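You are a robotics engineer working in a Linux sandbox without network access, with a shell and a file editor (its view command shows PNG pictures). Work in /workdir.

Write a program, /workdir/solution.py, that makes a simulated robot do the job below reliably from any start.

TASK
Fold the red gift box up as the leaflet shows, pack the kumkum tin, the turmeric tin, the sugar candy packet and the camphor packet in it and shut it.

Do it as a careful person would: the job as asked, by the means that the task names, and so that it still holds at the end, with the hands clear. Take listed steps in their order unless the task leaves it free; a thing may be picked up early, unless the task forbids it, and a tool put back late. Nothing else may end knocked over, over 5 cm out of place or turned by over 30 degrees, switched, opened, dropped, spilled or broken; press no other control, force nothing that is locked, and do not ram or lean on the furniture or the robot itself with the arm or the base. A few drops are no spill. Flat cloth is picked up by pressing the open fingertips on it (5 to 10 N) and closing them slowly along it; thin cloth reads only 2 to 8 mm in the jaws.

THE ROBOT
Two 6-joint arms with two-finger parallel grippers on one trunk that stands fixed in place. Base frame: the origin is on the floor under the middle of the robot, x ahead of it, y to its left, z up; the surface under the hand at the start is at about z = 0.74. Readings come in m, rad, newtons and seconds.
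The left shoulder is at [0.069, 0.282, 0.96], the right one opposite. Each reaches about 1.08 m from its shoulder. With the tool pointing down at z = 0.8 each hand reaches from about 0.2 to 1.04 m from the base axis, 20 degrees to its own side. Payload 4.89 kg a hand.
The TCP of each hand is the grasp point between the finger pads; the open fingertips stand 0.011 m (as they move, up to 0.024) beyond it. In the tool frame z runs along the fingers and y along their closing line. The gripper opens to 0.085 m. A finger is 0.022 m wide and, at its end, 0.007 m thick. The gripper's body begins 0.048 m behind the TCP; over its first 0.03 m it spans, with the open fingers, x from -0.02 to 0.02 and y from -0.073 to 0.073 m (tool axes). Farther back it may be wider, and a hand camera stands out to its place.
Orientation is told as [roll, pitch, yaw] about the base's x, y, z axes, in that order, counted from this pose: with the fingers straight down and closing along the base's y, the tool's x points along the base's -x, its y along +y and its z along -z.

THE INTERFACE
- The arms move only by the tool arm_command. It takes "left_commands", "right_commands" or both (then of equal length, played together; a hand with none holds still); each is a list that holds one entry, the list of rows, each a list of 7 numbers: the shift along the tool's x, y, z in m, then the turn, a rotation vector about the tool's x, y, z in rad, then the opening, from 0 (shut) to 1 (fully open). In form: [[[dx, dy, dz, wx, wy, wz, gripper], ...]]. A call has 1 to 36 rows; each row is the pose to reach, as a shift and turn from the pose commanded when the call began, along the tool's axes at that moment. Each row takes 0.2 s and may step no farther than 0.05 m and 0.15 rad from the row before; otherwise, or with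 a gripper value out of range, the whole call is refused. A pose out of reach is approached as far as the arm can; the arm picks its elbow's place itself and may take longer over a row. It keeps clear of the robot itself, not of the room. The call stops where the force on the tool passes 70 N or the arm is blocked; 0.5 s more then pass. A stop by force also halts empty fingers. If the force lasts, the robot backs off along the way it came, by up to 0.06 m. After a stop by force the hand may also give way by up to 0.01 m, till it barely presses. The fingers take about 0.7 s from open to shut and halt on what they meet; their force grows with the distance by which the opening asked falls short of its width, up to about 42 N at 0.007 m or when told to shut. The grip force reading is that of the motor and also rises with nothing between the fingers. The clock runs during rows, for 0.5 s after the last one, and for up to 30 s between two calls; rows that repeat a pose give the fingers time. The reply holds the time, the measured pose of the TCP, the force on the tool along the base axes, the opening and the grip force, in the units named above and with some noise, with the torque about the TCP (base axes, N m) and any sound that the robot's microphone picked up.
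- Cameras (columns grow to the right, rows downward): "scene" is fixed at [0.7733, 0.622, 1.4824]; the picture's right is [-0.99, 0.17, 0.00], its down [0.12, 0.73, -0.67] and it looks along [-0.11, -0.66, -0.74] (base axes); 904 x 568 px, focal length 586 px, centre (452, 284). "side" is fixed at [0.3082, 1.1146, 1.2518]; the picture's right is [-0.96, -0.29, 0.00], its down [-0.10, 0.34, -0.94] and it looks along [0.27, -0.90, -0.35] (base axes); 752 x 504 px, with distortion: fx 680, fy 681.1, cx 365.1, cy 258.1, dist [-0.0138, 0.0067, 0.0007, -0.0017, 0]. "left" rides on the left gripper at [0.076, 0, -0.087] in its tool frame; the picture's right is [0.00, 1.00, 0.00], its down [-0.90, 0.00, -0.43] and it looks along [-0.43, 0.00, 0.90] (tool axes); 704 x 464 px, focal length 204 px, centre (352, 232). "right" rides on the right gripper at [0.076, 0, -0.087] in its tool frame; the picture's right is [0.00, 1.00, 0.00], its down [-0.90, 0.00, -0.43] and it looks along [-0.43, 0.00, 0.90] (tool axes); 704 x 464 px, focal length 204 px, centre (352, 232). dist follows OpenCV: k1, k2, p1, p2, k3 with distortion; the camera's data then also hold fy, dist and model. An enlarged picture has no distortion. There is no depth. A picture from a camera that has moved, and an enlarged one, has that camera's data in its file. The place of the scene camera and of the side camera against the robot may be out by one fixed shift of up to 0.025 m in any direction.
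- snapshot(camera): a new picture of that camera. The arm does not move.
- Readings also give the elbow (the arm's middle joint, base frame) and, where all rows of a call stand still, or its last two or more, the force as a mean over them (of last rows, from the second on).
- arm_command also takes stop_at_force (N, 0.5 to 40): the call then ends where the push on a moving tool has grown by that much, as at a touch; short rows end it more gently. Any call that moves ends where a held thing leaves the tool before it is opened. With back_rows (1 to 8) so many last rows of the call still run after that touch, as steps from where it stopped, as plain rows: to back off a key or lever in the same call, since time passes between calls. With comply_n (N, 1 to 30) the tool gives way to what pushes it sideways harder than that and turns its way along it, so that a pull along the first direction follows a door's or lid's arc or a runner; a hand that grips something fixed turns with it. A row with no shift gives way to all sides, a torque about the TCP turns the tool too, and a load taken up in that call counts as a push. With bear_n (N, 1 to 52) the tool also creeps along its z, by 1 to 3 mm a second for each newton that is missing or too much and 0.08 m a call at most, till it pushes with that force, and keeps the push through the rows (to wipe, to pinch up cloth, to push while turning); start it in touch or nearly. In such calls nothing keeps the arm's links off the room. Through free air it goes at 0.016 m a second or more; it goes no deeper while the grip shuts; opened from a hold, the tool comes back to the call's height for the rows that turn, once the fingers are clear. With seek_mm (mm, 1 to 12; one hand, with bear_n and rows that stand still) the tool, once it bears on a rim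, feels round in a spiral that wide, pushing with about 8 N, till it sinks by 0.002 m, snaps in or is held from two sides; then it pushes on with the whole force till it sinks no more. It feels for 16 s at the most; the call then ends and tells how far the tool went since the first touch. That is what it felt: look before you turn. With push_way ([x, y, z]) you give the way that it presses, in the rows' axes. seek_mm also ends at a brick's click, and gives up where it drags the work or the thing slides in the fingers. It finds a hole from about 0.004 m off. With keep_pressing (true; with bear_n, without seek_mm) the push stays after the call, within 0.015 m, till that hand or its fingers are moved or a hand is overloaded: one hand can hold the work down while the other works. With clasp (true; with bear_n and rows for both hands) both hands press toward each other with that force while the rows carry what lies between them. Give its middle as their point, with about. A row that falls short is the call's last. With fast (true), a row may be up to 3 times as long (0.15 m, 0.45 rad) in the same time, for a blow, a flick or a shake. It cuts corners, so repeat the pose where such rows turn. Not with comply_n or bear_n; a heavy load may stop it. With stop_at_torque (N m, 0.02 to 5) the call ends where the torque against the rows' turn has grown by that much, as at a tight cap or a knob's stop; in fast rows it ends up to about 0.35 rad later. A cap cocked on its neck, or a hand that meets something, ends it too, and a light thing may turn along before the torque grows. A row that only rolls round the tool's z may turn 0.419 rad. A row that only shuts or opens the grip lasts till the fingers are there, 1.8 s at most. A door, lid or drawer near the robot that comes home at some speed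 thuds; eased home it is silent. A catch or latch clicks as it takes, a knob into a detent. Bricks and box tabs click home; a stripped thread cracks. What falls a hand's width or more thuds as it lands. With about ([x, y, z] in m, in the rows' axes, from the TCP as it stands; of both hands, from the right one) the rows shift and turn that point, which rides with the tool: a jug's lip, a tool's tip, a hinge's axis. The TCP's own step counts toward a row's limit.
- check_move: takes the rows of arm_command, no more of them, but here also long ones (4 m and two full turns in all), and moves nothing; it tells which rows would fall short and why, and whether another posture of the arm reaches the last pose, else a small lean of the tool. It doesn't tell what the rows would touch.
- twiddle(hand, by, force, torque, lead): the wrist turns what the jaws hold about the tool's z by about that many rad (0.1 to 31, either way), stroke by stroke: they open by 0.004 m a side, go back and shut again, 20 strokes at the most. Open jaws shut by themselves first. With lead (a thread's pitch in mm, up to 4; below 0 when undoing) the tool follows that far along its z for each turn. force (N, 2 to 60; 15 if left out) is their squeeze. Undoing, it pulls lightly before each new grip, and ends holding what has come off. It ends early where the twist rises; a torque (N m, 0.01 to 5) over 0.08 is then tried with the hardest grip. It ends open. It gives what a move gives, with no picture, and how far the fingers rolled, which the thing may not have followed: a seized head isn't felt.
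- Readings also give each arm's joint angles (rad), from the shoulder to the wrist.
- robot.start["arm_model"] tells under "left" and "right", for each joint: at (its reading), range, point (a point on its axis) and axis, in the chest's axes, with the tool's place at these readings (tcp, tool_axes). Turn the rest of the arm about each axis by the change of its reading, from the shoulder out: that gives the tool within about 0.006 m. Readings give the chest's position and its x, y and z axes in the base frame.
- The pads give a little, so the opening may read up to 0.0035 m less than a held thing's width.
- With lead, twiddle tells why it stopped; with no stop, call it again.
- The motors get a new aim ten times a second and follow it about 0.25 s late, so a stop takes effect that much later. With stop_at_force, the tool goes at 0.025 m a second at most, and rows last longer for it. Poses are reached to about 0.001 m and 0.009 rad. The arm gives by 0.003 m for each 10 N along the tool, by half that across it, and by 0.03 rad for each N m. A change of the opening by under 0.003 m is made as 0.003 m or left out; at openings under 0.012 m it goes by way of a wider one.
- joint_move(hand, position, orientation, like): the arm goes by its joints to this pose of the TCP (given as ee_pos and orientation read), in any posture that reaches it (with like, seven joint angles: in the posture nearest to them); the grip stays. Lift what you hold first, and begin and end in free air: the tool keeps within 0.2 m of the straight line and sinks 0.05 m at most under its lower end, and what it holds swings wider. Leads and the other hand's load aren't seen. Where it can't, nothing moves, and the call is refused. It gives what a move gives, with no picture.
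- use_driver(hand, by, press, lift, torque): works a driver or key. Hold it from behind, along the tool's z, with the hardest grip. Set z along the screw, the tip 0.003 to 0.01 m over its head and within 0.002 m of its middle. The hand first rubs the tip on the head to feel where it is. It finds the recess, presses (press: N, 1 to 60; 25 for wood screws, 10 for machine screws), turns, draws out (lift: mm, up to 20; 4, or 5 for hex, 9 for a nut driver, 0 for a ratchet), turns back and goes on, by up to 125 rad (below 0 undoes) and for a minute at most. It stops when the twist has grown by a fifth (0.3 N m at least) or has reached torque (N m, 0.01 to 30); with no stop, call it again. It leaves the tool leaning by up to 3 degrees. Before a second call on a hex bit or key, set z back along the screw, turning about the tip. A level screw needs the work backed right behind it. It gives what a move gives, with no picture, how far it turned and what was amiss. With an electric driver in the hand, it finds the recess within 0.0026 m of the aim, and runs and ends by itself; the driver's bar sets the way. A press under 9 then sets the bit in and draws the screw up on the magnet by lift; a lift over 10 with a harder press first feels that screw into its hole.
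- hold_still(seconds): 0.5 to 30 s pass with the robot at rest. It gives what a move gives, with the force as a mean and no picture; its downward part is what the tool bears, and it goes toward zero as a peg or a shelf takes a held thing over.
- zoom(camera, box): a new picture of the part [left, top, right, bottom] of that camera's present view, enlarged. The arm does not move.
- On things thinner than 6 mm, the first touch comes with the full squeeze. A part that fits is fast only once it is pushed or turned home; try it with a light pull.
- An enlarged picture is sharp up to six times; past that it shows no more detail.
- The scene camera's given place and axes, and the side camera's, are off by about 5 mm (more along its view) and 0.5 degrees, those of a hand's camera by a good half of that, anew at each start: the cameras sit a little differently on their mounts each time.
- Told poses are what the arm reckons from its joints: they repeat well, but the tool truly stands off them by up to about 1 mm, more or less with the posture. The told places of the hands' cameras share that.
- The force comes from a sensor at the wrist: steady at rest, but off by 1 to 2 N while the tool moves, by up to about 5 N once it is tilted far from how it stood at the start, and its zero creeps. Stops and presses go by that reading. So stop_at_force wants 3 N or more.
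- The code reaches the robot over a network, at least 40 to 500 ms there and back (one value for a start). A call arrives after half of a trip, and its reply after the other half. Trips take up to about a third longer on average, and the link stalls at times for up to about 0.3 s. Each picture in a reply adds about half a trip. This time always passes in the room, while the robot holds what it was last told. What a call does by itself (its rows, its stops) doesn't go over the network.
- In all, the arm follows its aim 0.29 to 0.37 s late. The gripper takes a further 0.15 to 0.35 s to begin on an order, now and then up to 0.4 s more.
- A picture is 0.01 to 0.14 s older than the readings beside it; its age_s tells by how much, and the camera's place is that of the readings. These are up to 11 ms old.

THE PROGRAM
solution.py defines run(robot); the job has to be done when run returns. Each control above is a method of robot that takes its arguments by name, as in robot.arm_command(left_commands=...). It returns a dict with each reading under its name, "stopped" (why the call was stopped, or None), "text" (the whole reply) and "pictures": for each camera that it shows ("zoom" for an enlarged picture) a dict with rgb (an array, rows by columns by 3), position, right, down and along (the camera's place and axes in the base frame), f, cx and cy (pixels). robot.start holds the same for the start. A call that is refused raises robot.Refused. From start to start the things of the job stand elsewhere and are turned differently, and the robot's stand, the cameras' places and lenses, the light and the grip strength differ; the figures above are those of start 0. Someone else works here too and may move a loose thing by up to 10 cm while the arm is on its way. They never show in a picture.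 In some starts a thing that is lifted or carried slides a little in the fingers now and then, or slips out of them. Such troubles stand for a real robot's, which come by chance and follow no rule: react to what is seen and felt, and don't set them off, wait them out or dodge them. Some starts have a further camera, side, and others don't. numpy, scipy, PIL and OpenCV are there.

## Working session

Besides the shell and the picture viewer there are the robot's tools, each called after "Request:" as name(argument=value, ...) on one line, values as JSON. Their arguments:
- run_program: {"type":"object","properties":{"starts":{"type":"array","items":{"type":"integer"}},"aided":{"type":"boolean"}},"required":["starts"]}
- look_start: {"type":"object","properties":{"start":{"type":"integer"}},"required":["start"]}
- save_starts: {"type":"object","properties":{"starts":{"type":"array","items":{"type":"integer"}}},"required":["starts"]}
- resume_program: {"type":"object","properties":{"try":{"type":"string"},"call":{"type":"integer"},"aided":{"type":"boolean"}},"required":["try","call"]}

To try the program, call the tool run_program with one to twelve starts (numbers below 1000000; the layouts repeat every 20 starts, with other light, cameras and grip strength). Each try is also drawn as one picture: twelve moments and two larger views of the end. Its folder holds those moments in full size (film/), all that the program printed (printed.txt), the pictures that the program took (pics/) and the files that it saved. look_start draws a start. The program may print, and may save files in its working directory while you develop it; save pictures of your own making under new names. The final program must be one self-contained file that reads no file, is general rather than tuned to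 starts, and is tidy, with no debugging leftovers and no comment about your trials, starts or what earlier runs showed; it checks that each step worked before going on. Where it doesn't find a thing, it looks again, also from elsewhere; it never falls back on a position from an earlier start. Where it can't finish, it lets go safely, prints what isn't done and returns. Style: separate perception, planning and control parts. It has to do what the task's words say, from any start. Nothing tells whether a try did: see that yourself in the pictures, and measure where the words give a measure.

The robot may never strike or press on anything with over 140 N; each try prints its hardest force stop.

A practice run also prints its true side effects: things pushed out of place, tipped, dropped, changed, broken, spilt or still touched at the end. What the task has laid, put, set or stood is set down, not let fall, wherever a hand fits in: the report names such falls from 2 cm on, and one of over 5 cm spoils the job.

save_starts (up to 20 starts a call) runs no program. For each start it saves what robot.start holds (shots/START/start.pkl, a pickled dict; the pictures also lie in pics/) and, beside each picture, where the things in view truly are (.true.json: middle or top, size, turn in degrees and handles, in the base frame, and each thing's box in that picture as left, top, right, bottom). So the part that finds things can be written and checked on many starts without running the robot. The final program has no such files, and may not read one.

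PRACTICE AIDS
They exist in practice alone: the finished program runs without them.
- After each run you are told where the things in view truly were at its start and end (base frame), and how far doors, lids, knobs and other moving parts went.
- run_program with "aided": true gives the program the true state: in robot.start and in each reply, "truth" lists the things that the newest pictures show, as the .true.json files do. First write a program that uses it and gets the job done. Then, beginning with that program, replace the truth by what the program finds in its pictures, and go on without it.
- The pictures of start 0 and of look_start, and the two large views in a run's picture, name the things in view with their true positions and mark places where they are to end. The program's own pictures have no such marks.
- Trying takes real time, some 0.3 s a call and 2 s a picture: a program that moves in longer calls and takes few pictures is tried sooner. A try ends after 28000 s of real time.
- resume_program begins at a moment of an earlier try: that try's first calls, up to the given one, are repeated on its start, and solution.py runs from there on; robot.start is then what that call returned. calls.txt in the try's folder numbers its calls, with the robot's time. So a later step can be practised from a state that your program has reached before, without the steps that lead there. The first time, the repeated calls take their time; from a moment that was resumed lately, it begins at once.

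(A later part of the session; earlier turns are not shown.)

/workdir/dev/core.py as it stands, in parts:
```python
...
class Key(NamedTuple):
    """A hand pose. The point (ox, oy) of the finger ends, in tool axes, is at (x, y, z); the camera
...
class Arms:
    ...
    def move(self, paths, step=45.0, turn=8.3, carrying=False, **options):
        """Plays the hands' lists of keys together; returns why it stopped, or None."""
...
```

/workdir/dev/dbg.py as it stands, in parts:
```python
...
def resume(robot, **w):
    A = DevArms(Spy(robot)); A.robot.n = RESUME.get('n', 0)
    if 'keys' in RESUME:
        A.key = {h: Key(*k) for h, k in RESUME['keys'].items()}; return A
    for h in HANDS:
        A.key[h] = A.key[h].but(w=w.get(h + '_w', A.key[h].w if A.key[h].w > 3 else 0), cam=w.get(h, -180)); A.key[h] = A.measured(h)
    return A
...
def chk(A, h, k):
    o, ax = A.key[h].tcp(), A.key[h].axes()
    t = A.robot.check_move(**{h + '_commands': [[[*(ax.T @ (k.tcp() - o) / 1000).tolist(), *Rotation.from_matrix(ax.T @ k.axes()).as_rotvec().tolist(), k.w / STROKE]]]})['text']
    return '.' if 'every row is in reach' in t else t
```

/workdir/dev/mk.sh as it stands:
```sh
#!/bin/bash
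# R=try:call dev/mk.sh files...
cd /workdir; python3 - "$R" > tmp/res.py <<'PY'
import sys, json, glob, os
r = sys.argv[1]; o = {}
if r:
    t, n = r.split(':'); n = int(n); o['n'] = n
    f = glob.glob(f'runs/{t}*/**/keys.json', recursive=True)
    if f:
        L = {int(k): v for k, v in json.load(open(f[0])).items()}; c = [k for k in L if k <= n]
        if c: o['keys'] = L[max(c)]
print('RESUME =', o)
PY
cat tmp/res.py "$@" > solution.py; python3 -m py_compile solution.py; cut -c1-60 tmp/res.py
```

```bash
cd /workdir; cat dev/geo.py; cat tmp/s1.py; ls runs; cat shots/0/*scene*.true.json 2>/dev/null | head -c 2500; ls shots/0 shots/0/*
```

```text
"""offline geometry: gripper point cloud, blank panels, distances, drawing (box frame, mm)"""
import sys; sys.path.insert(0,'/workdir/dev')
from lib import *
from scipy.spatial import cKDTree, ConvexHull
from functools import lru_cache
def prism(poly, hw, d):
    """poly in (y,s) ; extruded +-hw along x"""
    P=np.array(poly,float); pts=[]
    for a,b in zip(P,np.roll(P,-1,0)):
        n=max(1,int(np.ceil(np.linalg.norm(b-a)/d))); pts+=[a+(b-a)*i/n for i in range(n)]
    pts=np.array(pts); xs=np.linspace(-hw,hw,int(2*hw/d)+2)
    out=[np.c_[np.full(len(pts),x),pts] for x in xs]
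    lo,hi=P.min(0),P.max(0); G=np.array([(a,b) for a in np.arange(lo[0],hi[0],d) for b in np.arange(lo[1],hi[1],d)])
    G=G[[cv2.pointPolygonTest(P.astype(np.float32),tuple(map(float,g)),False)>0 for g in G]]
    if len(G): out+=[np.c_[np.full(len(G),x),G] for x in (-hw,hw)]
    return np.vstack(out)
def cyl(r,s0,s1,d):
    o=[(r*np.cos(a),r*np.sin(a),s) for a in np.arange(0,6.28,d/r) for s in np.arange(s0,s1+1,d)]
    o+=[(q*np.cos(a),q*np.sin(a),s0) for q in np.arange(d,r,d) for a in np.arange(0,6.28,d/q)]
    return np.array(o)
@lru_cache(None)
def parts(w):
    """list of point sets in tool axes, origin between the finger ends"""
    h=w/2; e=h-5.7; rise=math.sqrt(57.5**2-e*e); base=44.5+rise   # s of the spring link pivot
    py=13.2+e; th=math.atan2(44,37); dth=math.atan2(rise,e)-th
    dv=(30.6+31.5*math.cos(dth)+4.1*math.sin(dth), base+6-(31.5*math.sin(dth)-4.1*math.cos(dth)))
    L=[]
    for sg in (1,-1):
        m=np.array([1,sg,1])
        L.append(prism([(h,0),(h+7,0),(h+7,37.5),(h,37.5)],11,2)*m)
        L.append(prism([(h+3,7),(h+8,7),(h+30,48),(h+30,55),(h+22,57),(h+2,48)],13.5,3)*m)
        L.append(prism([(h+30,48),(dv[0]+7,dv[1]-3),(dv[0]+5,dv[1]+7),(30,base+13),(8,base),(h+2,44)],19.5,5)*m)
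    L.append(prism([(-20,base-13),(20,base-13),(37,base),(37,base+20),(-37,base+20),(-37,base)],30,6))
    L.append(cyl(38,base,base+110,8)); L.append(cyl(58,base+115,base+220,12))
    tl=tiplen(w/85.4)*1000
    c=prism([(-16,tl+72),(16,tl+72),(16,tl+106),(-16,tl+106)],17,6)+[84,0,0]; L.append(c)
    L.append(prism([(-6,tl+92),(6,tl+92),(6,tl+118),(-6,tl+118)],18,6)+[52,0,0])
    L.append(prism([(-16,base),(16,base),(16,base+36),(-16,base+36)],12,6)+[-48,0,0])
    return [p*[1,1,-1] for p in L]
def hand(P,R,w=0): return np.vstack(parts(round(w)))@R.T+P
def mirror(poly): return [(-x,y) for x,y in poly][::-1]
EAR=[(90,2.5),(138,2.5),(138,38),(117,51.5),(90,53.5)]
WING=[(82,114),(92,117),(102,124),(115,140),(128,162),(128,198),(82,214)]
def panels(**a):
    """a: angles in degrees: f b lid tuck, and l/r + fe be o t i w.  gives name -> (poly, R, t)"""
    g=lambda k:D(a.get(k,0)); out={}
    def child(par,piv,ax,ang):
        R,t=par; Q=rot(ax,ang); piv=np.array(piv,float); return R@Q, R@(piv-Q@piv)+t
    F=(np.eye(3),np.array([0,0,1.5])); rect=lambda x0,x1,y0,y1:[(x0,y0),(x1,y0),(x1,y1),(x0,y1)]
    out['floor']=(rect(-93,93,-56.3,56.3),*F)
    f=child(F,(0,-56.3,0),(-1,0,0),g('f')); out['f']=(rect(-90,90,-111.3,-56.3),*f)
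    b=child(F,(0,56.3,0),(1,0,0),g('b')); out['b']=(rect(-90,90,56.3,111.6),*b)
    l=child(b,(0,111.6,0),(1,0,0),g('lid')); out['lid']=(rect(-82,82,111.6,221),*l)
    out['tuck']=([(-77.5,221),(77.5,221),(77.5,250),(72,264),(57,270),(-57,270),(-72,264),(-77.5,250)],*child(l,(0,221,0),(1,0,0),g('tuck')))
    for s,n in ((1,'r'),(-1,'l')):
        M=(lambda p:p) if s>0 else mirror; ax=(0,-s,0)
        out[n+'fe']=(M([(x,-56.3-y) for x,y in EAR]),*child(f,(90*s,0,0),ax,g(n+'fe')))
        out[n+'be']=(M([(x,56.3+y) for x,y in EAR]),*child(b,(90*s,0,0),ax,g(n+'be')))
        out[n+'w']=(M(WING),*child(l,(82*s,0,0),ax,g(n+'w')))
        o=child(F,(93.3*s,0,0),ax,g(n+'o')); out[n+'o']=(M(rect(93.3,148.3,-57,57)),*o)
        t=child(o,(148.3*s,0,0),ax,g(n+'t')); out[n+'t']=(M(rect(148.3,155.2,-53.5,53.5)),*t)
        out[n+'i']=(M([(155.2,-53.5),(208.5,-51),(208.5,51),(155.2,53.5)]),*child(t,(155.2*s,0,0),ax,g(n+'i')))
    return out
def pdist(pts,panel):
    poly,R,t=panel; q=(pts-t)@R; P=np.array(poly,float)
    near=np.abs(q[:,2])<60
    if not near.any(): return 60.
    q=q[near]; d=np.full(len(q),1e9); inside=np.zeros(len(q),bool)
    for a,b in zip(P,np.roll(P,-1,0)):
        u=np.clip((q[:,:2]-a)@(b-a)/((b-a)@(b-a)),0,1); d=np.minimum(d,np.linalg.norm(q[:,:2]-a-u[:,None]*(b-a),axis=1))
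        if a[1]!=b[1]: inside^=((a[1]>q[:,1])!=(b[1]>q[:,1]))&(q[:,0]<a[0]+(q[:,1]-a[1])*(b[0]-a[0])/(b[1]-a[1]))
    d[inside]=0; z=np.abs(q[:,2])-1.5
    return float(np.where(inside,z,np.hypot(d,np.maximum(z,0))).min())
def clear(pts,PN,below=15,skip=()):
    o={k:round(pdist(pts,p),1) for k,p in PN.items() if k not in skip}; o['table']=round(float(pts[:,2].min()),1)
    return {k:v for k,v in o.items() if v<below}
def gap(a,b): return round(float(cKDTree(a).query(b)[0].min()),1)
def draw(scenes,path,views=((0,0),(90,0),(0,90)),sc=1.0,size=(520,360)):
    rows=[]
    for PN,hands,label in scenes:
        ims=[]
        for az,el in views:
            V=Rx(D(el-90))@Rz(D(-az)); im=np.full((size[1],size[0],3),255,np.uint8); it=[]
            pr=lambda p:np.c_[size[0]/2+sc*(p@V.T)[:,0],size[1]*(.5+.4*math.cos(D(el)))-sc*(p@V.T)[:,1]].astype(np.int32)
            for k,(poly,R,t) in PN.items():
                p=np.c_[poly,np.zeros(len(poly))]@R.T+t; it.append(((p@V.T)[:,2].mean(),pr(p),(90,90,230)))
            for j,(P,R,w) in enumerate(hands):
                for q in parts(round(w)):
                    p=q@R.T+P; it.append(((p@V.T)[:,2].mean(),cv2.convexHull(pr(p)),((170,170,170),(230,190,150))[j%2]))
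            for _,p,c in sorted(it,key=lambda e:e[0]):
                ov=im.copy(); cv2.fillPoly(ov,[p],c); im=cv2.addWeighted(ov,.6,im,.4,0); cv2.polylines(im,[p],True,(0,0,150) if c[2]==230 else (60,60,60),1,cv2.LINE_AA)
            cv2.putText(im,label,(4,14),0,.45,(0,0,0)); ims.append(im)
        rows.append(np.hstack(ims))
    cv2.imwrite(path,np.vstack(rows))
def tool(cam,lx=0,ly=0):
    """box-frame tool axes: camera toward azimuth cam (deg, 0=+x), body leaning by lx toward +x and ly toward +y"""
    R=Rz(D(cam)+np.pi)@R0; a=math.hypot(lx,ly)
    return lean([lx,ly,0],D(a))@R if a else R
if __name__=='__main__':
    PN=panels(f=85,b=85,rfe=90,rbe=90,lfe=80,lbe=80,ro=90,rt=80,ri=30)
    draw([(PN,[(np.array([-30,-10,3]),tool(-90,-15,-10),0),(np.array([80,-10,35]),tool(-90,25,-8),50)],'t')],'/workdir/tmp/g.png')
import sys; sys.path.insert(0,'/workdir/dev')
from geo import *
from core import Key,sin,cos
def HK(k): return hand(k.tcp()+k.axes()@[0,0,tiplen(k.w/85.4)*1000],k.axes(),k.w)
if __name__=='__main__':
  for k in (Key(-5,-15,3,-90,-25,-8),Key(-5,-20,3,-90,-25,-12),Key(-5,-20,3,-100,-22,-12)):
    for b,l in((90,8),(100,8)): print(k[:6],b,clear(HK(k.on_lowest_corner()),panels(f=78,b=b,lid=l),skip=('floor',)))
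  for k in (Key(-135,-20,3,-90,-40,-10),Key(-140,-20,3,-90,-45,-10),Key(-140,-10,3,-120,-40,0),Key(-140,-10,3,-180+360,-40,0),Key(-142,-10,3,-90,-35,-20)):
    print(k[:6],[clear(HK(k.on_lowest_corner()),panels(f=78,b=b,lid=8),skip=('floor','lo','lt','li'),below=20) for b in (110,125,138)])
002_start1
003_start1
004_start1
005_start19
006_start8
007_start8
008_start8
009_start8
010_start8
011_start8
012_start8
013_start8
014_start8
015_start8
016_start8
017_start8
018_start8
019_start19
020_start19
021_start19
022_start19
023_start19
024_start19
025_start19
026_start19
027_start19
028_start19
029_start19
030_start19
031_start19
032_start19
033_start19
034_start19
035_start19
036_start19
037_start19
038_start19
039_start19
040_start19
041_start19
042_start12
042_start18
042_start6
042_start7
shots/0/start.pkl

shots/0:
pics
start.pkl

shots/0/pics:
000_left.json
000_left.png
000_left.true.json
000_right.json
000_right.png
000_right.true.json
000_scene.json
000_scene.png
000_scene.true.json
000_side.json
000_side.png
000_side.true.json
```

```bash
cd /workdir; for r in 030 031 032 033 034 035 036 037 038 039 040 041; do echo "== $r"; cat runs/${r}_start19/printed.txt | cut -c1-190 | head -40; done 2>/dev/null | head -c 16000; ls runs/041_start19 runs/042_start7
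```

```text
== 030
[11] 23s a144 l:[-9.5 14.9  1.2] e8.4 F[-0.5  1.6 19.2] w0 r:[ 23.4 -27.1  30.6] e4.6 F[ 0.8 -9.4  2.4] w0 box([0.528, -0.018, 0.741], -88.0, 0) f=139 rfe=-8 lo=1 lfe=-8
[12] 24s a150 l:[-9.5 14.   1.2] e8.4 F[-0.5  1.8 19.4] w0 r:[ 23.3 -26.   28.4] e5.9 F[  1.1 -12.2   5.9] w0 box([0.529, -0.018, 0.741], -88.0, 0) f=143 rfe=-17 lfe=-17
[13] 26s a156 l:[-9.5 14.   1.2] e8.4 F[-0.2  2.  19.2] w0 r:[ 23.3 -24.   26. ] e7.1 F[ -0.6 -12.5  10.1] w0 f=147 rfe=-28 lfe=-28
[14] 27s a162 l:[-9.5 14.1  1.2] e8.5 F[-0.3  1.9 19.5] w0 r:[ 23.4 -21.8  22.8] e7.7 F[ -0.9 -10.8  11.8] w0 f=153 rfe=-49 lfe=-49
[15] 29s a168 l:[-9.5 14.1  1.2] e8.5 F[-0.4  2.4 18.5] w0 r:[ 23.3 -20.1  20. ] e8.9 F[  0.  -11.1  17.8] w0 f=158 rfe=-68 lfe=-68
[16] 33s held r:[ 23.4 -20.   20. ] e8.9 F[ -0.2 -10.8  17.5] w0 rfe=-70 lfe=-70
[17] 35s off l:[-9.5 14.3  1.2] e8.5 F[-0.7  2.5 19.4] w0 r:[  22.5 -108.6  103.4] e2.9 F[ 0.3 -0.3 -1.8] w0 f=93 rfe=-38 lfe=-38
== 031
[20] 43s hold l:[ -0.  -20.    1.5] e8.5 F[-2.3 -2.8 20.5] w0 r:[-20.4 277.8   2.3] e6.4 F[ 0.7 -1.4  7.9] w61 box([0.528, -0.018, 0.741], -88.0, 0) f=93 lfe=-38 rfe=-38
[21] 45s in r:[-20.2 270.2   2.7] e5.1 F[-1.2  9.4  1. ] w60 
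[22] 48s A r:[-19.8 264.1  49.9] e5.4 F[-1.5  7.9  0.1] w60 b=6 lid=8 tuck=2
[23] 50s swap r:[ 44.3 264.6  24.5] e6.4 F[ 1.5  2.8 -0.3] w61 
[24] 53s a70 r:[ 40.4 131.3 185.2] e3.4 F[-1.7  1.2 -0.7] w60 b=59 lid=13 tuck=4
[25] 55s back r:[ 34.3 242.3  84.7] e4.7 F[-0.4  1.9  1.5] w60 b=28 lid=2 tuck=2
[27] 60s hold2 l:[-138.9  -14.     1.5] e6.6 F[ 2.  -4.1 20.7] w0 box([0.524, -0.017, 0.742], -88.0, 0) 
[28] 63s a130 r:[ 30.6 -62.8 150.4] e2.0 F[-1.1  0.9  0.5] w60 lt=1 lid=10
[29] 66s slid r:[ 2.4 32.9 38.2] e1.8 F[0.1 1.9 3.6] w61 box([0.524, -0.017, 0.741], -88.0, 0) b=127 lid=0
[30] 68s a145 r:[ 2.5 27.1 31.1] e3.0 F[1.2 5.6 6.5] w60 box([0.523, -0.017, 0.741], -88.0, 0) b=139 lbe=-6 rbe=-6
[31] 70s a160 r:[ 2.4 24.5 27.8] e10.3 F[ 1.3 10.1 19.7] w62 b=144 lbe=-14 rbe=-14
[32] 72s a169 r:[ 1.5 22.  24.3] e13.3 F[ 2.4  8.4 27.7] w62 b=150 lbe=-31 rbe=-31
[33] 76s held r:[ 1.9 19.4 19.8] e8.4 F[ 2.3  5.5 23.1] w61 b=157 lbe=-61 rbe=-61 lid=-9
STOP 34 stopped in row 3 (right hand): the held thing left the tool; the commanded pose is now the measured one
[35] 81s off l:[-139.1  -12.7    1.5] e6.6 F[-0.1  1.4 20.3] w0 r:[201.3 124.6  91.4] e0.6 F[-0.3  0.7  0. ] w0 box([0.523, -0.017, 0.742], -88.0, 0) b=92 lbe=-28 rbe=-28 lid=0
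[37] 89s e1 r:[62.9 44.8 24.9] e0.3 F[-0.9 -2.9 -0.2] w0 b=78 rbe=161
[39] 93s off r:[176.2  34.2  40.2] e0.5 F[-2.5 -0.7 -0.9] w0 rbe=90
[40] 98s e-1 r:[  37.9 -118.4   24.9] e0.3 F[-0.9  0.8  0.3] w0 box([0.582, 0.005, 0.742], -64.0, 0) f=90 rfe=-108
[42] 102s off r:[ 141.9 -158.1   40.2] e0.8 F[-2.7  0.8  0.3] w0 box([0.583, 0.005, 0.742], -63.0, 0) rfe=-59
== 032
[37] 89s e1 r:[63.1 36.2 25.1] e0.6/0.2 F[-0.7 -1.9 -0.8] w0 box([0.523, -0.017, 0.742], -88.0, 0) lt=1 lfe=-37 lbe=-28 rbe=150 f=93 b=85
[39] 93s off r:[174.8  24.6  39.9] e0.4/0.2 F[-2.1 -1.1 -0.6] w0 rbe=83
[40] 98s e-1 r:[  41.6 -113.    24.9] e0.3/0.2 F[-1.  -0.1 -0.1] w0 box([0.576, 0.001, 0.742], -67.0, 0) f=94 rfe=-118
[42] 102s off r:[ 145.7 -150.4   40.4] e0.5/0.3 F[-2.3  0.5  0.1] w0 box([0.579, 0.003, 0.742], -65.0, 0) rfe=-65
[44] 111s hold r:[ 36.7 -79.6   6.5] e10.9/1.6 F[-1.2  0.9 21.6] w0 box([0.579, 0.003, 0.741], -65.0, 0) f=95
[46] 120s e1 l:[-55.3  61.4  27.1] e13.3/0.7 F[-21.9  34.7   6.3] w0 box([0.566, -0.022, 0.744], -37.0, 2) lfe=-43 lbe=-2 f=152 b=93
[48] 124s off l:[-105.4  136.6   39.3] e1.3/0.2 F[-0.6  0.   1.1] w0 box([0.564, -0.013, 0.741], -30.0, 0) lfe=-68 lbe=-10 f=159 rfe=-73
[49] 129s e-1 l:[-114.3  -24.5   24.8] e0.9/0.2 F[-2.6  2.1  1.1] w0 box([0.579, -0.023, 0.742], -48.0, 0) lfe=-38 lbe=57 lw=2 f=146 rfe=-64
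[51] 133s off l:[-194.9   42.6   39.6] e0.8/0.2 F[-0.7  0.3  0.5] w0 box([0.584, -0.02, 0.742], -50.0, 0) lbe=27 f=111 b=91
[52] 136s sq-1 l:[-142.3  -46.7   39.6] e1.0/0.4 F[-0.7  0.3  1.9] w0 box([0.585, -0.019, 0.741], -50.0, 0) f=95
[53] 138s off l:[-231.5   -6.2   39.5] e0.9/0.2 F[-0.   0.1  1.2] w0 
[54] 142s sq1 l:[-59.8  58.   40.4] e1.6/0.3 F[-1.4  7.   2.1] w0 box([0.583, -0.017, 0.742], -46.0, 0) f=100 b=92
[55] 143s off l:[-118.2  133.9   39.5] e0.7/0.2 F[-0.2 -0.4  0.9] w0 box([0.584, -0.017, 0.741], -47.0, 0) f=95
== 033
[38] 89s e-1 20 r:[121.  -59.9  16.7] e0.6/0.2 F[-2.5 -1.7 -1.1] w0 box([0.523, -0.017, 0.742], -88.0, 0) lt=1 lfe=-37 lbe=-28 rbe=-28 f=93 b=92 rfe=16
[39] 92s e-1 r:[ 60.2 -30.9  16.8] e0.4/0.1 F[-1.   0.4 -0.3] w0 f=87 rfe=157
[41] 96s off r:[174.5 -29.   29.7] e0.7/0.3 F[-2.2 -0.5 -0.7] w0 rfe=87
[43] 100s e1 20 r:[121.   59.4  17.2] e0.4/0.2 F[-2.4  0.7 -0.7] w0 rbe=18
[44] 103s e1 r:[60.  31.1 17.2] e0.5/0.2 F[-0.3 -1.7 -1.2] w0 rbe=155 b=85
[46] 108s off r:[174.1  28.8  29.6] e1.0/0.3 F[-2.3 -0.4 -0.9] w0 rbe=86
[48] 116s hold r:[46.9 -4.5  4. ] e8.1/0.2 F[ 0.9 -3.9 19.6] w0 box([0.523, -0.017, 0.741], -88.0, 0) 
[51] 122s e-1 20 l:[-121.2  -59.7   16.3] e0.8/0.3 F[-0.4 -1.1  0.9] w0 lfe=18
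[52] 125s e-1 l:[-60.7 -31.6  15.9] e1.2/0.4 F[-1.6  0.8  0.9] w0 lfe=158 f=88
[54] 129s off l:[-174.6  -28.8   29.5] e0.7/0.4 F[-0.2  0.1  1.4] w0 lfe=88 f=87
[56] 133s e1 20 l:[-121.5   58.4   16.2] e0.8/0.2 F[-0.3  1.7  1. ] w0 box([0.524, -0.017, 0.741], -88.0, 0) lbe=23
[57] 136s e1 l:[-60.4  30.3  16.3] e0.7/0.3 F[-1.8 -1.3  2.3] w0 lbe=153
[59] 140s off l:[-175.4   27.3   29.4] e0.8/0.2 F[-0.2 -0.2  0.8] w0 lbe=85
[60] 143s sq1 l:[-69.4  67.3  35.7] e0.7/0.4 F[-0.   2.5  0.6] w0 b=92
[61] 145s off l:[-174.7   88.1   35.6] e1.0/0.3 F[-0.1 -0.3  0.5] w0 
[62] 148s sq-1 l:[-69.1 -69.4  35. ] e1.4/0.2 F[-0.6 -0.9  1.9] w0 f=90
[63] 150s off l:[-174.7  -92.2   35.5] e1.3/0.2 F[-1.  -0.1  1.1] w0 
== 034
[66] 158s touch l:[-218.3   16.3    0.9] e2.9/0.1 F[-0.8 -0.6  9.3] w44 box([0.524, -0.017, 0.741], -88.0, 0) rfe=87 rbe=86 f=90 b=92 lt=1 lfe=88
[67] 160s in l:[-207.7   16.4    1.1] e1.9/0.3 F[-5.4  0.6  5.1] w44 
[68] 163s A l:[-202.8   16.2   30.7] e1.8/0.7 F[-6.1  0.2  1.6] w44 li=8 lt=9 lo=7
[69] 165s swap l:[-205.   -32.1    7.7] e1.0/0.2 F[-0.5 -1.6  0. ] w44 li=7 lt=7 lo=9
[70] 169s a90 l:[-94.5 -44.3 100. ] e1.0/0.5 F[-1.2 -0.4  0.2] w44 b=89 lfe=89 lo=85
[71] 170s t0 l:[-105.6    2.1   93.6] e0.5/0.3 F[-1.2  0.2  1. ] w44 li=4 lt=5 lo=87
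[72] 175s t1 l:[-98.6  -4.   93.2] e1.0/0.3 F[-0.9 -0.1  1. ] w53 li=3 lt=4 lo=88
[73] 177s over-55 l:[-67.   -4.1  93.2] e0.6/0.3 F[-2.3  0.6  1.9] w53 li=13 lt=25 lo=90 lbe=90
[74] 178s over-25 l:[-51.9  -4.1  76.6] e0.3/0.2 F[-2.   0.1  2.4] w53 lt=56
[75] 180s over5 l:[-46.7  -4.3  54.7] e0.4/0.2 F[-0.7  0.9  2.3] w53 li=10 lt=89
[76] 182s roll20 l:[-48.4  -4.1  44.6] e0.5/0.3 F[-0.5  0.6  2.9] w50 lt=99
STOP 77 stopped in row 5 (left hand): the held thing left the tool; the commanded pose is now the measured one
[78] 186s roll50 l:[-58.8  -4.1  27.1] e0.7/0.2 F[1.3 1.1 1.5] w36 li=40
[79] 189s roll70 l:[-70.4  -3.7  20.4] e1.7/0.4 F[2.8 1.  3.6] w24 li=58
[80] 191s roll80 l:[-75.2  -3.6  20.2] e4.5/1.1 F[6.5 0.3 5.8] w23 li=63 lt=97 lo=89
[81] 193s roll85 l:[-77.2  -3.6  20.1] e5.9/1.8 F[10.5 -1.   8.8] w22 li=65 lt=96
[82] 194s roll90 l:[-80.4  -3.7  20.5] e6.7/2.0 F[11.3 -1.9 10.2] w20 li=80 lt=85
== 035
[83] 196s wait l:[-84.5  -3.7  19.5] e4.0/0.5 F[ 3.5 -0.7 11.3] w10 box([0.524, -0.017, 0.741], -88.0, 0) li=109 lt=69 lo=90 lfe=90 lbe=90 rfe=87 rbe=86 f=90 b=89
6.7
[84] 198s shut l:[-89.8  -3.7  19.4] e3.9/0.2 F[0.7 0.4 7.2] w9 lt=71
37.7
[85] 200s wait l:[-89.8  -3.7  19.3] e3.8/0.2 F[ 0.3 -0.3  9.5] w9 
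[87] 204s open l:[-90.   -4.1  15. ] e0.5/0.3 F[-0.  -0.4  0.2] w30 li=102 lt=77
[88] 205s up l:[-90.1  -4.1 100.1] e0.2/0.2 F[-0.2  0.  -0.6] w30 
== 036
[89] 207s over l:[-88.4  -4.4  64. ] e0.6/0.2 F[-0.4  0.2  0.1] w0 box([0.524, -0.017, 0.741], -88.0, 0) rfe=87 rbe=86 lt=78 f=90 b=89 li=102 lo=90
  SOUND 90 heard: click, click
[90] 208s z57 l:[-87.5  -3.7  60.4] e3.5/0.2 F[-0.5 -1.9  8.3] w0 lt=82 li=97
[91] 210s z54 l:[-87.5  -3.7  60.3] e6.3/0.3 F[ 1.5 -2.4 15.4] w0 
[92] 211s z51 l:[-87.3  -3.8  59.5] e8.5/0.2 F[ 0.6 -3.5 19.9] w0 lt=89 li=92
[93] 213s z48 l:[-87.1  -3.7  59. ] e11.0/0.3 F[ 0.7 -4.1 26.4] w0 lt=95 li=86
['stopped', 'text', 'time_s', 'chest position', 'chest axes', 'truth', 'pictures']
[94] 214s up l:[-88.6  -4.2  99.8] e0.7/0.2 F[-0.2 -0.3 -0.5] w0 lt=94
[95] 216s wait l:[-88.6  -4.2  99.9] e0.7/0.2 F[-0.1 -0.1 -0.4] w0 
== 037
[98] 227s hold l:[-49.   -5.    2.7] e7.7/0.4 F[-2.1 -4.7 19.2] w0 r:[217.7  15.6   9.3] e0.9/0.1 F[-0.4 -0.2  0.9] w44 box([0.524, -0.018, 0.741], -88.0, 0) rfe=87 rbe=86 lt=94 f=90 b=89 lo
[99] 229s touch r:[217.5  16.    1.9] e3.9/0.2 F[-2.5 -1.3 12.9] w44 
[100] 231s in r:[207.2  15.6   2.2] e2.3/0.4 F[ 4.8 -0.3  3.3] w44 
[101] 233s A r:[202.8  15.1  32.1] e2.5/0.5 F[ 4.9  1.3 -0.1] w44 ro=7 ri=7 rt=8
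[102] 236s swap r:[205.1 -33.2   9.8] e1.4/0.3 F[-0.1 -1.4 -1.2] w44 ro=9 ri=6 rt=7
[103] 243s t1 r:[99.1 -5.7 93.9] e1.2/0.3 F[-1.  -0.9 -0.3] w53 box([0.525, -0.018, 0.741], -88.0, 0) ri=3 rt=4
STOP 104 stopped in row 13 (right hand): the held thing left the tool; the commanded pose is now the measured one
[105] 249s roll r:[69.5 -4.9 20.8] e2.0/0.3 F[-1.7 -0.8  4.9] w25 rfe=90 rbe=90 ro=90 ri=59 rt=99
[106] 251s pinch r:[89.8 -4.7 22.2] e3.3/0.2 F[-0.3 -0.7  9.1] w10 ri=109 rt=71
[107] 256s above r:[87.3 -5.2 64.7] e0.5/0.4 F[-0.5 -0.1  0.5] w0 ri=101 rt=78
  SOUND 108 heard: click, click
[108] 258s seat r:[86.  -5.  59.9] e9.0/0.3 F[-0.8 -3.  22.8] w0 ri=87 rt=94
== 038
[110] 260s start box([0.525, -0.018, 0.741], -88.0, 0) li=86 lo=90 rt=93 lt=94 lbe=90 f=90 b=89 ro=90 ri=86 rfe=90
[112] 267s hold r:[ 87.3 -17.1  61.3] e8.3/0.6 F[-1.5 -3.6 23.8] w52 box([0.525, -0.018, 0.742], -88.0, 0) rbe=90
[114] 270s w20 l:[-113.7   60.7  101.6] e0.5/0.2 F[-0.4  2.1  1.4] w0 r:[ 86.9 -18.6  61.3] e8.4/0.7 F[-1.6 -3.  23.4] w51 box([0.525, -0.018, 0.742], -87.0, 0) rw=-2 lw=9
[115] 272s w65 l:[-102.7   39.5  101.5] e1.3/0.2 F[-3.2  2.   1.9] w0 r:[ 88.2 -18.3  61. ] e8.1/0.5 F[ 0.3 -3.4 23.4] w51 box([0.523, -0.017, 0.743], -86.0, 1) rw=-5 lw=52
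[116] 274s w110 l:[-76.6  27.3 102. ] e1.8/0.3 F[-6.   0.6  3. ] w0 r:[ 88.8 -18.7  61. ] e8.1/0.7 F[ 2.3 -3.2 22.5] w51 box([0.523, -0.017, 0.745], -86.0, 2) rw=-2 ro=90 lw=104
[117] 276s w140 l:[-60.6  29.5 101.6] e0.9/0.2 F[-3.1 -1.4  1.8] w0 r:[ 89.  -18.5  61. ] e8.2/0.6 F[ 3.  -2.4 22.1] w51 lw=138
[118] 277s w155 l:[-54.4  32.  101.6] e0.9/0.2 F[-3.  -1.7  1.2] w0 r:[ 89.  -17.8  61. ] e8.1/0.6 F[ 2.2 -2.  22.1] w51 box([0.524, -0.017, 0.745], -87.0, 2) lw=151 lid=-3
[119] 279s w165 l:[-50.1  36.7 101.2] e0.9/0.3 F[-1.8 -2.4  1.3] w0 r:[ 88.8 -17.8  61. ] e8.1/0.7 F[ 1.2 -1.7 22.3] w51 box([0.524, -0.017, 0.744], -87.0, 2) lw=159
[120] 282s held l:[-50.3  36.8 101.3] e0.9/0.3 F[-2.1 -1.9  1.2] w0 
[121] 284s off l:[-148.7   28.4  101.5] e0.6/0.2 F[-0.2 -0.6  1.6] w0 box([0.524, -0.017, 0.742], -87.0, 0) ro=90 lw=92
{'li': 85.7, 'lo': 89.5, 'rt': 92.9, 'lt': 93.6, 'lbe': 89.5, 'rw': -1.4, 'f': 90.1, 'b': 89.4, 'ro': 89.5, 'ri': 86.4, 'rfe': 89.5, 'rbe': 89.5, 'lw': 91.7, 'lid': -3.2}
== 039
STOP 122 stopped in row 3 (right hand): the held thing left the tool; the commanded pose is now the measured one
[124] 291s hold l:[-86.7  -7.6  60.4] e7.4/0.6 F[-1.2 -2.1 18.2] w72 box([0.524, -0.017, 0.741], -87.0, 0) rt=93 ro=90 ri=86 lw=92 rw=-1 lt=94 lo=90 li=86 f=90 lid=-1 b=89
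[125] 295s wing l:[-88.4  -6.2  59.8] e6.8/0.6 F[-3.2 -2.2 17.7] w72 r:[ 50.9  35.2 102.5] e0.9/0.2 F[-0.2 -3.1 -0.9] w0 box([0.523, -0.018, 0.744], -87.0, 2) rw=157 lid=-3
[127] 301s off r:[129.5  99.8 189.7] e0.6/0.2 F[-1.9  0.5  0.4] w0 box([0.524, -0.018, 0.742], -87.0, 0) rw=88 lid=-1
[128] 303s behind r:[-10.8  83.2 200.4] e0.4/0.3 F[-0.9  0.8  1.2] w0 
[129] 306s A30 l:[-87.6  -7.2  60.1] e7.2/0.6 F[-0.4 -1.4 17.8] w72 r:[-10.9 -73.7 130.9] e0.6/0.2 F[-0.8  1.6  2. ] w0 box([0.524, -0.018, 0.741], -87.0, 0) lid=59 b=91 tuck=3
[130] 308s A0 l:[-87.6  -7.2  60.1] e7.2/0.6 F[-0.7 -1.6 17.9] w72 r:[-11.  -86.1  61.4] e0.4/0.2 F[-0.7  1.2  2.1] w0 lid=87
[131] 310s p1.5 s20 r:[-11.  -83.9  53.5] e3.2/0.2 F[ 1.5 -3.3  8.1] w0 tuck=17
[132] 311s p3 s40 r:[-11.1 -80.9  46.4] e3.5/0.4 F[-0.2 -5.9  7.3] w0 box([0.525, -0.018, 0.741], -87.0, 0) f=91 tuck=34
[133] 313s p5 s55 r:[-11.2 -78.   44. ] e4.1/0.4 F[ 1.1 -8.1  6.1] w0 box([0.527, -0.017, 0.741], -86.0, 0) tuck=43
[134] 314s p10 s67 r:[-13.  -74.2  48.5] e2.8/0.4 F[ 0.2 -7.2  2.6] w0 box([0.531, -0.017, 0.741], -85.0, 0) tuck=40
[135] 316s p16 s71 r:[-12.5 -67.1  58.2] e0.3/0.1 F[-0.5 -0.9 -0.1] w0 tuck=22
[136] 318s p22 s72 r:[-12.7 -62.8  68.7] e0.2/0.4 F[-0.2 -1.1 -0.3] w0 lid=84
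[137] 319s p27 s73 r:[-12.7 -58.7  77.5] e0.6/0.1 F[-0.8 -0.8 -0.2] w0 lid=81
[138] 321s p31 s76 r:[-12.2 -53.4  83.4] e0.4/0.2 F[-0.5 -0.4 -0.2] w0 lid=79
[139] 322s p26 s82 r:[-12.8 -54.6  74.4] e0.6/0.3 F[ 0.5 -0.5  1. ] w0 lid=83
[140] 324s p21 s87 r:[-12.1 -55.9  65.6] e0.6/0.1 F[-0.3 -0.4  0.7] w0 lid=86
[141] 325s p18 s89 r:[-12.  -55.8  62.5] e3.0/0.3 F[ 0.9 -0.7  6.3] w0 tuck=23
[142] 327s off l:[-87.7  -9.5  59.8] e7.2/1.1 F[-1.2  1.6 15. ] w72 r:[-12.7 -81.7 109.9] e0.7/0.1 F[ 0.3 -0.3 -0.5] w0 lid=66 tuck=22
{'rt': 92.4, 'ro': 89.5, 'ri': 86.6, 'lw': 91.6, 'rw': 88.5, 'lt': 93.6, 'lo': 89.9, 'li': 85.7, 'f': 90.6, 'lid': 65.6, 'b': 91.3, 'tuck': 21.5}
== 040
[128] 301s start box([0.524, -0.018, 0.742], -87.0, 0) lt=94 lo=90 li=86 lfe=90 lw=92 f=90 b=89 rw=88 lid=-1 lbe=90
92.2
[130] 306s touch r:[-29.8  62.2 216.6] e4.1/0.3 F[0.7 0.3 7.5] w0 box([0.524, -0.018, 0.741], -87.0, 0) 
[131] 308s p84 t3 r:[-29.7  39.9 215.6] e4.4/0.3 F[0.7 0.1 9.5] w0 lid=5 tuck=1
[132] 310s p78 t6 r:[-29.8  20.7 212.3] e5.3/0.3 F[ 1.4 -1.1 11. ] w0 b=90 lid=11 tuck=5
[133] 312s p79 t15 r:[-29.7  17.6 211.5] e8.0/0.4 F[ 1.6 -3.2 17.1] w0 tuck=7
[134] 313s p82 t30 r:[-29.7  14.3 210.5] e9.0/0.4 F[ 2.2 -3.2 18.1] w0 lid=12 tuck=9
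[135] 315s p84 t45 r:[-29.7   9.3 200.1] e3.8/0.3 F[ 0.9 -1.8  7.4] w0 b=90 lid=6 tuck=43
[136] 317s p85 t60 r:[-30.    2.6 190.3] e2.5/0.3 F[-0.5 -0.7  5. ] w0 tuck=58
[137] 318s p85 t75 r:[-29.9  -1.3 177.3] e1.6/0.2 F[-0.6 -1.   4. ] w0 tuck=75
[138] 320s p85 t90 r:[-30.2  -2.3 164. ] e1.0/0.3 F[ 1.  -1.1  3.9] w0 box([0.524, -0.018, 0.742], -87.0, 0) lid=5 tuck=91
[139] 322s p85 t96 r:[-29.9  14.  162.8] e2.0/0.3 F[ 0.4 -0.9  4.2] w0 box([0.524, -0.018, 0.741], -87.0, 0) tuck=96
[140] 323s p78 t102 r:[-29.9   3.8 153.8] e1.7/0.3 F[ 0.1 -0.2  4.4] w0 b=91 lid=10 tuck=103
[141] 325s p65 t104 r:[-30.  -16.3 138.6] e1.7/0.4 F[-0.3  0.1  3.6] w0 lid=20 tuck=105
[142] 327s p50 t107 r:[-29.6 -33.3 115.1] e0.9/0.2 F[-0.2  0.2 -0.1] w0 lid=5 tuck=59
[143] 329s p38 t110 r:[-30.  -41.   94.4] e0.3/0.2 F[ 0.1 -0.1 -0.2] w0 
[144] 331s p28 t112 r:[-29.9 -45.2  76.7] e0.3/0.3 F[-0.  -0.2 -0.4] w0 
[145] 332s p22 t112 r:[-30.2 -47.1  65.7] e0.5/0.3 F[-0.  -0.6  0.6] w0 
[146] 334s p18 t110 r:[-30.1 -48.   62.4] e3.8/0.4 F[1.2 0.4 7.5] w0 
[147] 336s off l:[-87.9  -6.9  59.9] e7.0/0.6 F[-1.3 -0.9 17.6] w72 r:[-29.6 -73.6 108.6] e0.6/0.3 F[-0.7 -0.2 -0.8] w0 
{'lt': 93.6, 'lo': 89.5, 'li': 85.7, 'lfe': 89.5, 'lw': 91.6, 'f': 89.9, 'b': 90.7, 'rw': 88.5, 'lid': 4.8, 'tuck': 59.2, 'lbe': 89.5, 'rt': 92.6}
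== 041
[139] 322s off r:[-29.6  12.3 211.9] e0.5/0.2 F[-0.6  0.1 -0.6] w0 box([0.524, -0.018, 0.741], -87.0, 0) lt=94 lo=90 tuck=46 li=86 lw=92 lid=2 f=90 b=90 rw=88 rt=93 ri=87
Key(x=-25, y=42.52627339833896, z=175.07997733297339, cam=0, lx=0, ly=27.562093733607693, w=48.92597285723719, ox=0.0, oy=0.0)
[140] 326s over r:[-24.5  42.2 175.2] e0.6/0.3 F[-0.7  1.3  3.2] w49 tuck=56 lid=4
[141] 328s (87, 80) 18 r:[-25.1  39.7 165.5] e1.3/0.2 F[-0.7  1.1  3.6] w50 tuck=78
[142] 329s (82, 95) 21 r:[-25.1  29.8 155.3] e2.5/0.3 F[-1.5  0.5  6.3] w39 tuck=92 lid=6
[143] 331s (65, 100) 15 r:[-25.1   4.9 139.1] e3.0/0.4 F[-1.6  1.2  7.4] w40 tuck=96 lid=22 b=91
[144] 333s (45, 105) -2 r:[-24.9 -16.9 113.4] e2.2/0.2 F[-0.1 -1.3  6.1] w40 tuck=103 lid=43
[145] 335s (32, 110) -15 r:[-25.1 -26.8  94.1] e1.8/0.3 F[-1.2 -2.5  3.9] w40 box([0.runs/041_start19:
calls.txt
film
film.png
keys.json
pics
printed.txt
solution.py
texts.txt

runs/042_start7:
calls.txt
film
film.png
keys.json
pics
printed.txt
solution.py
texts.txt
```

View /workdir/start0/pics/000_scene.png

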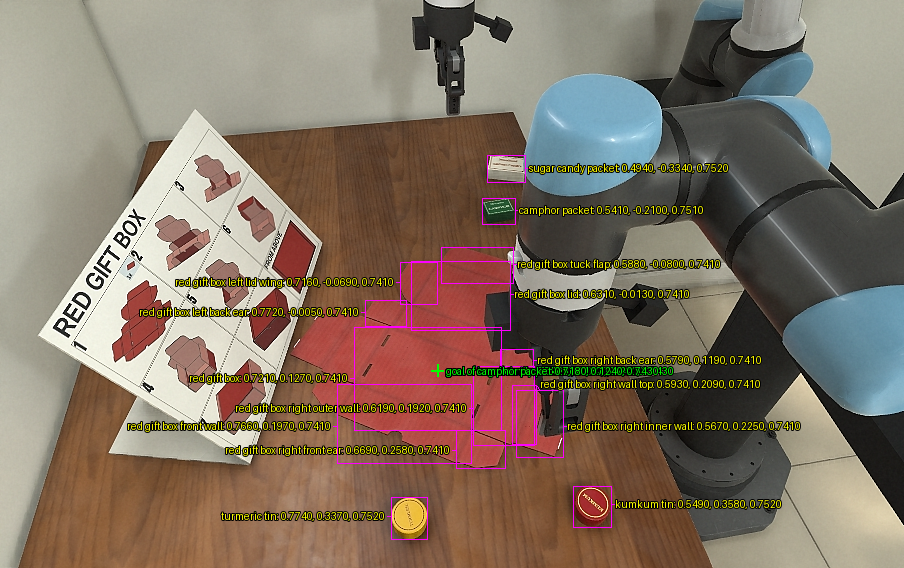

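```bash
cd /workdir; cat runs/021_start19/printed.txt | cut -c1-200; python3 tmp/t2.py 2>&1 | cut -c1-200; cat > dev/g2.py <<'EOF'
def run(robot):
    A = resume(robot); spy = A.robot
    A.move({'left': [Key(450, 150, 900, -180)], 'right': [Key(400, -80, 850, -180)]})
    seen = set()
    for x in (352, 365, 390, 415):
        for y, lx in ((-24, 10), (-24, 25), (-90, 10), (-160, 10), (40, 10), (40, 25)):
            o = ''
            for phi in (12, 16, 20, 24, 28):
                r = chk(A, 'right', Key(x, y, 724, -180, -phi, -lx, 0, -11, -4)); o += '.' if r == '.' else 'x'; seen.add(r[:230])
            print(x, y, lx, o, end=' | ')
        print()
    print(list(seen)[:3])
EOF
dev/mk.sh dev/core.py dev/see.py dev/dbg.py dev/g2.py
```

```text
[2] 5s touch l:[-155.4  -80.     1.2] e4.2 F[-1.3 -1.4 11.4] w0 r:[155.4  79.6   2.1] e5.1 F[ 0.5 -2.3 11.6] w0 box([0.545, -0.045, 0.741], -82.0, 0) 
[3] 8s dragged l:[-164.2  -89.8    2.1] e0.4 F[ 0.3 -0.2  0. ] w0 r:[129.8  44.3   5. ] e1.7 F[1.7 2.9 5.1] w0 box([0.524, -0.017, 0.741], -89.0, 0) 
[4] 9s up box([0.525, -0.018, 0.742], -89.0, 0) 
[6] 14s hold l:[-9.8 15.2  1. ] e8.0 F[-1.6 -5.8 22.1] w0 r:[  24.1 -107.9  -17.6] e0.6 F[ 0.5 -0.9 -1.5] w0 box([0.525, -0.018, 0.741], -89.0, 0) 
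[7] 16s a20 l:[-9.5 15.3  1.1] e8.2 F[-0.7 -3.4 21.2] w0 r:[  23.  -103.5    3.8] e2.8 F[ 0.7 -3.8 -5.7] w0 box([0.526, -0.018, 0.741], -88.0, 0) f=18
[8] 18s a90 l:[-9.3 15.8  1.1] e8.3 F[-0.1 -1.5 20.8] w0 r:[ 23.1 -61.4  42.4] e2.5 F[ 0.  -5.7 -4.2] w0 f=85
[9] 20s a130 l:[-9.3 15.9  1.1] e8.3 F[ 0.2 -1.2 20.4] w0 r:[ 23.1 -33.4  35.5] e1.8 F[-1.4 -5.7  0.4] w0 f=128
[10] 21s a138 l:[-9.3 15.9  1.1] e8.3 F[ 0.1 -1.1 20.6] w0 r:[ 23.2 -29.4  32.4] e2.6 F[-2.1 -6.   1.4] w0 f=135
[11] 25s held r:[ 23.3 -30.2  32.2] e2.3 F[-2.1 -5.8  1.4] w0 box([0.527, -0.018, 0.741], -88.0, 0) rfe=-2 lfe=-2
[12] 28s off l:[-9.4 15.   1.1] e8.3 F[-0.2 -0.3 20.3] w0 r:[  22.3 -105.4  100.7] e1.0 F[-0.  -0.4 -1.3] w0 f=78
[13] 30s free box([0.526, -0.018, 0.742], -88.0, 0) 
/workdir/tmp/t2.py:11: RuntimeWarning: Mean of empty slice
  s=np.nan_to_num(np.nanmean(step[:,(GRID_Y>lo)&(GRID_Y<hi)],1))[:170]; i=s.argmax(); w=s[i-3:i+4].clip(0); o+=[(GRID_X[i-1:i+6]@w)/w.sum(),s[i]]
0 [428.02   1.18 427.33   1.34] right end -558.0 leaf 954.0 141.0 depth 526 box 294 127 -123 [(66, -334), (113, -210), (121, 358), (346, 337)]
1 [323.44   0.99 393.     0.62] right end -387.0 leaf 846.0 -90.0 depth 523 box 279 -116 61 [(366, -398), (188, -415), (141, 101), (226, 193)]
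2 [425.58   0.62 423.98   0.78] right end -555.0 leaf 918.0 -6.0 depth 492 box 106 28 -16 [(156, -348), (229, -213), (80, 320), (383, 155)]
3 [472.64   0.92 472.48   1.2 ] right end -606.0 leaf 978.0 126.0 depth 505 box 140 17 -21 [(90, -407), (281, -226), (239, 276), (445, 48)]
4 [549.58   0.43 409.72   0.08] right end -603.0 leaf 915.0 162.0 depth 365 box -79 7 -60 [(-143, -306), (-22, -343), (-109, 202), (87, 310)]
5 [474.92   1.02 473.82   1.11] right end -663.0 leaf 951.0 -54.0 depth 476 box 200 46 -83 [(73, -395), (155, -441), (233, 222), (81, 198)]
6 [474.34   0.93 483.55   0.61] right end -561.0 leaf 873.0 -264.0 depth 399 box 110 9 24 [(85, -338), (232, -316), (167, 237), (243, 255)]
7 [371.75   0.79 369.18   1.04] right end -654.0 leaf 879.0 -171.0 depth 507 box 139 -121 -45 [(151, -383), (252, -425), (364, 232), (286, 360)]
8 [472.08   1.1  468.33   0.86] right end -573.0 leaf 969.0 156.0 depth 497 box 198 40 -15 [(287, -269), (331, -172), (357, 307), (178, 378)]
9 [372.84   1.33 374.98   1.02] right end -558.0 leaf 864.0 135.0 depth 491 box 254 27 -148 [(88, -217), (370, -274), (154, 471), (406, 201)]
10 [472.32   1.08 473.01   0.91] right end -564.0 leaf 981.0 222.0 depth 509 box 186 76 -62 [(241, -246), (112, -184), (277, 295), (167, 334)]
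11 [373.33   0.64 376.57   0.72] right end -606.0 leaf 834.0 -81.0 depth 461 box 166 -4 -136 [(247, -304), (156, -323), (94, 316), (178, 373)]
12 [525.97   0.67 525.87   0.9 ] right end -606.0 leaf 969.0 -291.0 depth 443 box 191 36 154 [(353, -391), (127, -370), (435, 236), (157, 284)]
13 [444.     0.39 375.25   1.23] right end -561.0 leaf 837.0 -285.0 depth 462 box 162 119 -71 [(347, -313), (363, -204), (100, 274), (197, 322)]
14 [474.08   0.9  472.1    1.31] right end -615.0 leaf 939.0 -141.0 depth 465 box 254 -42 110 [(73, -241), (314, -197), (187, 290), (303, 315)]
15 [475.66   0.99 470.96   0.83] right end -609.0 leaf 945.0 -75.0 depth 469 box 227 40 36 [(220, -355), (67, -177), (83, 298), (305, 327)]
16 [426.25   1.03 425.26   1.16] right end -429.0 leaf 942.0 -66.0 depth 516 box 213 -75 -102 [(311, -401), (168, -453), (261, 105), (173, 275)]
17 [375.9    0.61 535.08   0.1 ] right end -435.0 leaf 909.0 -195.0 depth 533 box 138 -93 1 [(377, -463), (396, -252), (138, 182), (281, 99)]
18 [614.41   0.42 455.18   0.22] right end -666.0 leaf 915.0 45.0 depth 301 box -71 -32 14 [(-25, -440), (-108, -415), (-157, 240), (-10, 233)]
19 [427.26   0.7  427.55   0.93] right end -660.0 leaf 897.0 231.0 depth 470 box 120 -45 8 [(102, -378), (293, -213), (67, 258), (366, 180)]
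RESUME = {}
```

Request:
run_program(starts=[7], aided=true)

```text
start 7: the program ran to its end; ended at 14 s after 121 calls; force stops 0; side effects: none; picture: runs/043_start7/film.png
truly, at the start (base frame, m): red gift box middle [0.515, -0.124, 0.741], turned -135.0 degrees; kumkum tin middle [0.736, 0.232, 0.752], turned 122.0 degrees; red gift box inside top [0.518, -0.127, 0.743], turned -135.0 degrees; turmeric tin middle [0.658, 0.36, 0.752], turned 105.0 degrees; sugar candy packet middle [0.523, -0.383, 0.752], turned 142.0 degrees; camphor packet middle [0.624, -0.425, 0.751], turned 100.0 degrees; red gift box right lid wing middle [0.56, -0.315, 0.741], turned to 0.0 degrees (shut 90.0, open 0.0); red gift box right back ear middle [0.491, -0.263, 0.741], turned to 0.0 degrees (shut 90.0, open 0.0); red gift box lid middle [0.632, -0.242, 0.741], turned to -0.0 degrees (shut 90.0, open 0.0); red gift box back wall middle [0.574, -0.184, 0.741], turned to -0.0 degrees (shut 90.0, open 0.0); red gift box left front ear middle [0.538, 0.016, 0.741], turned to -0.0 degrees (shut 90.0, open 0.0); red gift box tuck flap middle [0.687, -0.298, 0.741], turned to -0.0 degrees (shut 90.0, open 0.0); red gift box right outer wall middle [0.429, -0.209, 0.741], turned to -0.0 degrees (shut 90.0, open 0.0); red gift box right wall top middle [0.407, -0.23, 0.741], turned to 0.0 degrees (shut 90.0, open 0.0); red gift box right inner wall middle [0.385, -0.252, 0.741], turned to 0.0 degrees (shut 90.0, open 0.0); red gift box left inner wall middle [0.644, 0.004, 0.741], turned to 0.0 degrees (shut 90.0, open 0.0)
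truly, at the end (base frame, m): red gift box middle [0.515, -0.124, 0.741], turned -135.0 degrees; kumkum tin middle [0.736, 0.232, 0.752], turned 122.0 degrees; red gift box inside top [0.518, -0.127, 0.743], turned -135.0 degrees; turmeric tin middle [0.658, 0.36, 0.752], turned 105.0 degrees; sugar candy packet middle [0.523, -0.383, 0.752], turned 142.0 degrees; camphor packet middle [0.624, -0.425, 0.751], turned 100.0 degrees; red gift box front wall middle [0.456, -0.064, 0.741], turned to 0.0 degrees (shut 90.0, open 0.0); red gift box right front ear middle [0.375, -0.145, 0.741], turned to -0.0 degrees (shut 90.0, open 0.0); red gift box right outer wall middle [0.429, -0.209, 0.741], turned to -0.0 degrees (shut 90.0, open 0.0); red gift box right wall top middle [0.407, -0.23, 0.741], turned to 0.0 degrees (shut 90.0, open 0.0); red gift box left front ear middle [0.538, 0.016, 0.741], turned to -0.0 degrees (shut 90.0, open 0.0); red gift box right inner wall middle [0.385, -0.252, 0.741], turned to 0.0 degrees (shut 90.0, open 0.0); red gift box back wall middle [0.574, -0.184, 0.741], turned to -0.0 degrees (shut 90.0, open 0.0); red gift box right back ear middle [0.491, -0.263, 0.741], turned to 0.0 degrees (shut 90.0, open 0.0); red gift box left outer wall middle [0.601, -0.039, 0.741], turned to -0.0 degrees (shut 90.0, open 0.0); red gift box left wall top middle [0.623, -0.017, 0.741], turned to 0.0 degrees (shut 90.0, open 0.0)
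truly, parts that move: red gift box right lid wing turns from 90 (shut) to 0 (open) degrees: 0 at the start, 0 to 0 on the way, 0 at the end; red gift box right back ear turns from 90 (shut) to 0 (open) degrees: 0 at the start, 0 to 0 on the way, 0 at the end; red gift box lid turns from 90 (shut) to 0 (open) degrees: -0 at the start, -0 to -0 on the way, -0 at the end; red gift box back wall turns from 90 (shut) to 0 (open) degrees: -0 at the start, -0 to -0 on the way, -0 at the end; red gift box left front ear turns from 90 (shut) to 0 (open) degrees: -0 at the start, -0 to -0 on the way, -0 at the end; red gift box tuck flap turns from 90 (shut) to 0 (open) degrees: -0 at the start, -0 to -0 on the way, -0 at the end; red gift box right outer wall turns from 90 (shut) to 0 (open) degrees: -0 at the start, -0 to -0 on the way, -0 at the end; red gift box right wall top turns from 90 (shut) to 0 (open) degrees: 0 at the start, 0 to 0 on the way, 0 at the end
352 -24 10 ..... | 352 -24 25 ..... | 352 -90 10 ..... | 352 -160 10 ..... | 352 40 10 ..... | 352 40 25 ..... | 
365 -24 10 ..... | 365 -24 25 ..... | 365 -90 10 ..... | 365 -160 10 ..... | 365 40 10 ..... | 365 40 25 ..... | 
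390 -24 10 ..... | 390 -24 25 ..... | 390 -90 10 ..... | 390 -160 10 ..... | 390 40 10 ..... | 390 40 25 ..... | 
415 -24 10 ..... | 415 -24 25 ..... | 415 -90 10 ..... | 415 -160 10 ..... | 415 40 10 ..... | 415 40 25 ..... | 
['.']
```

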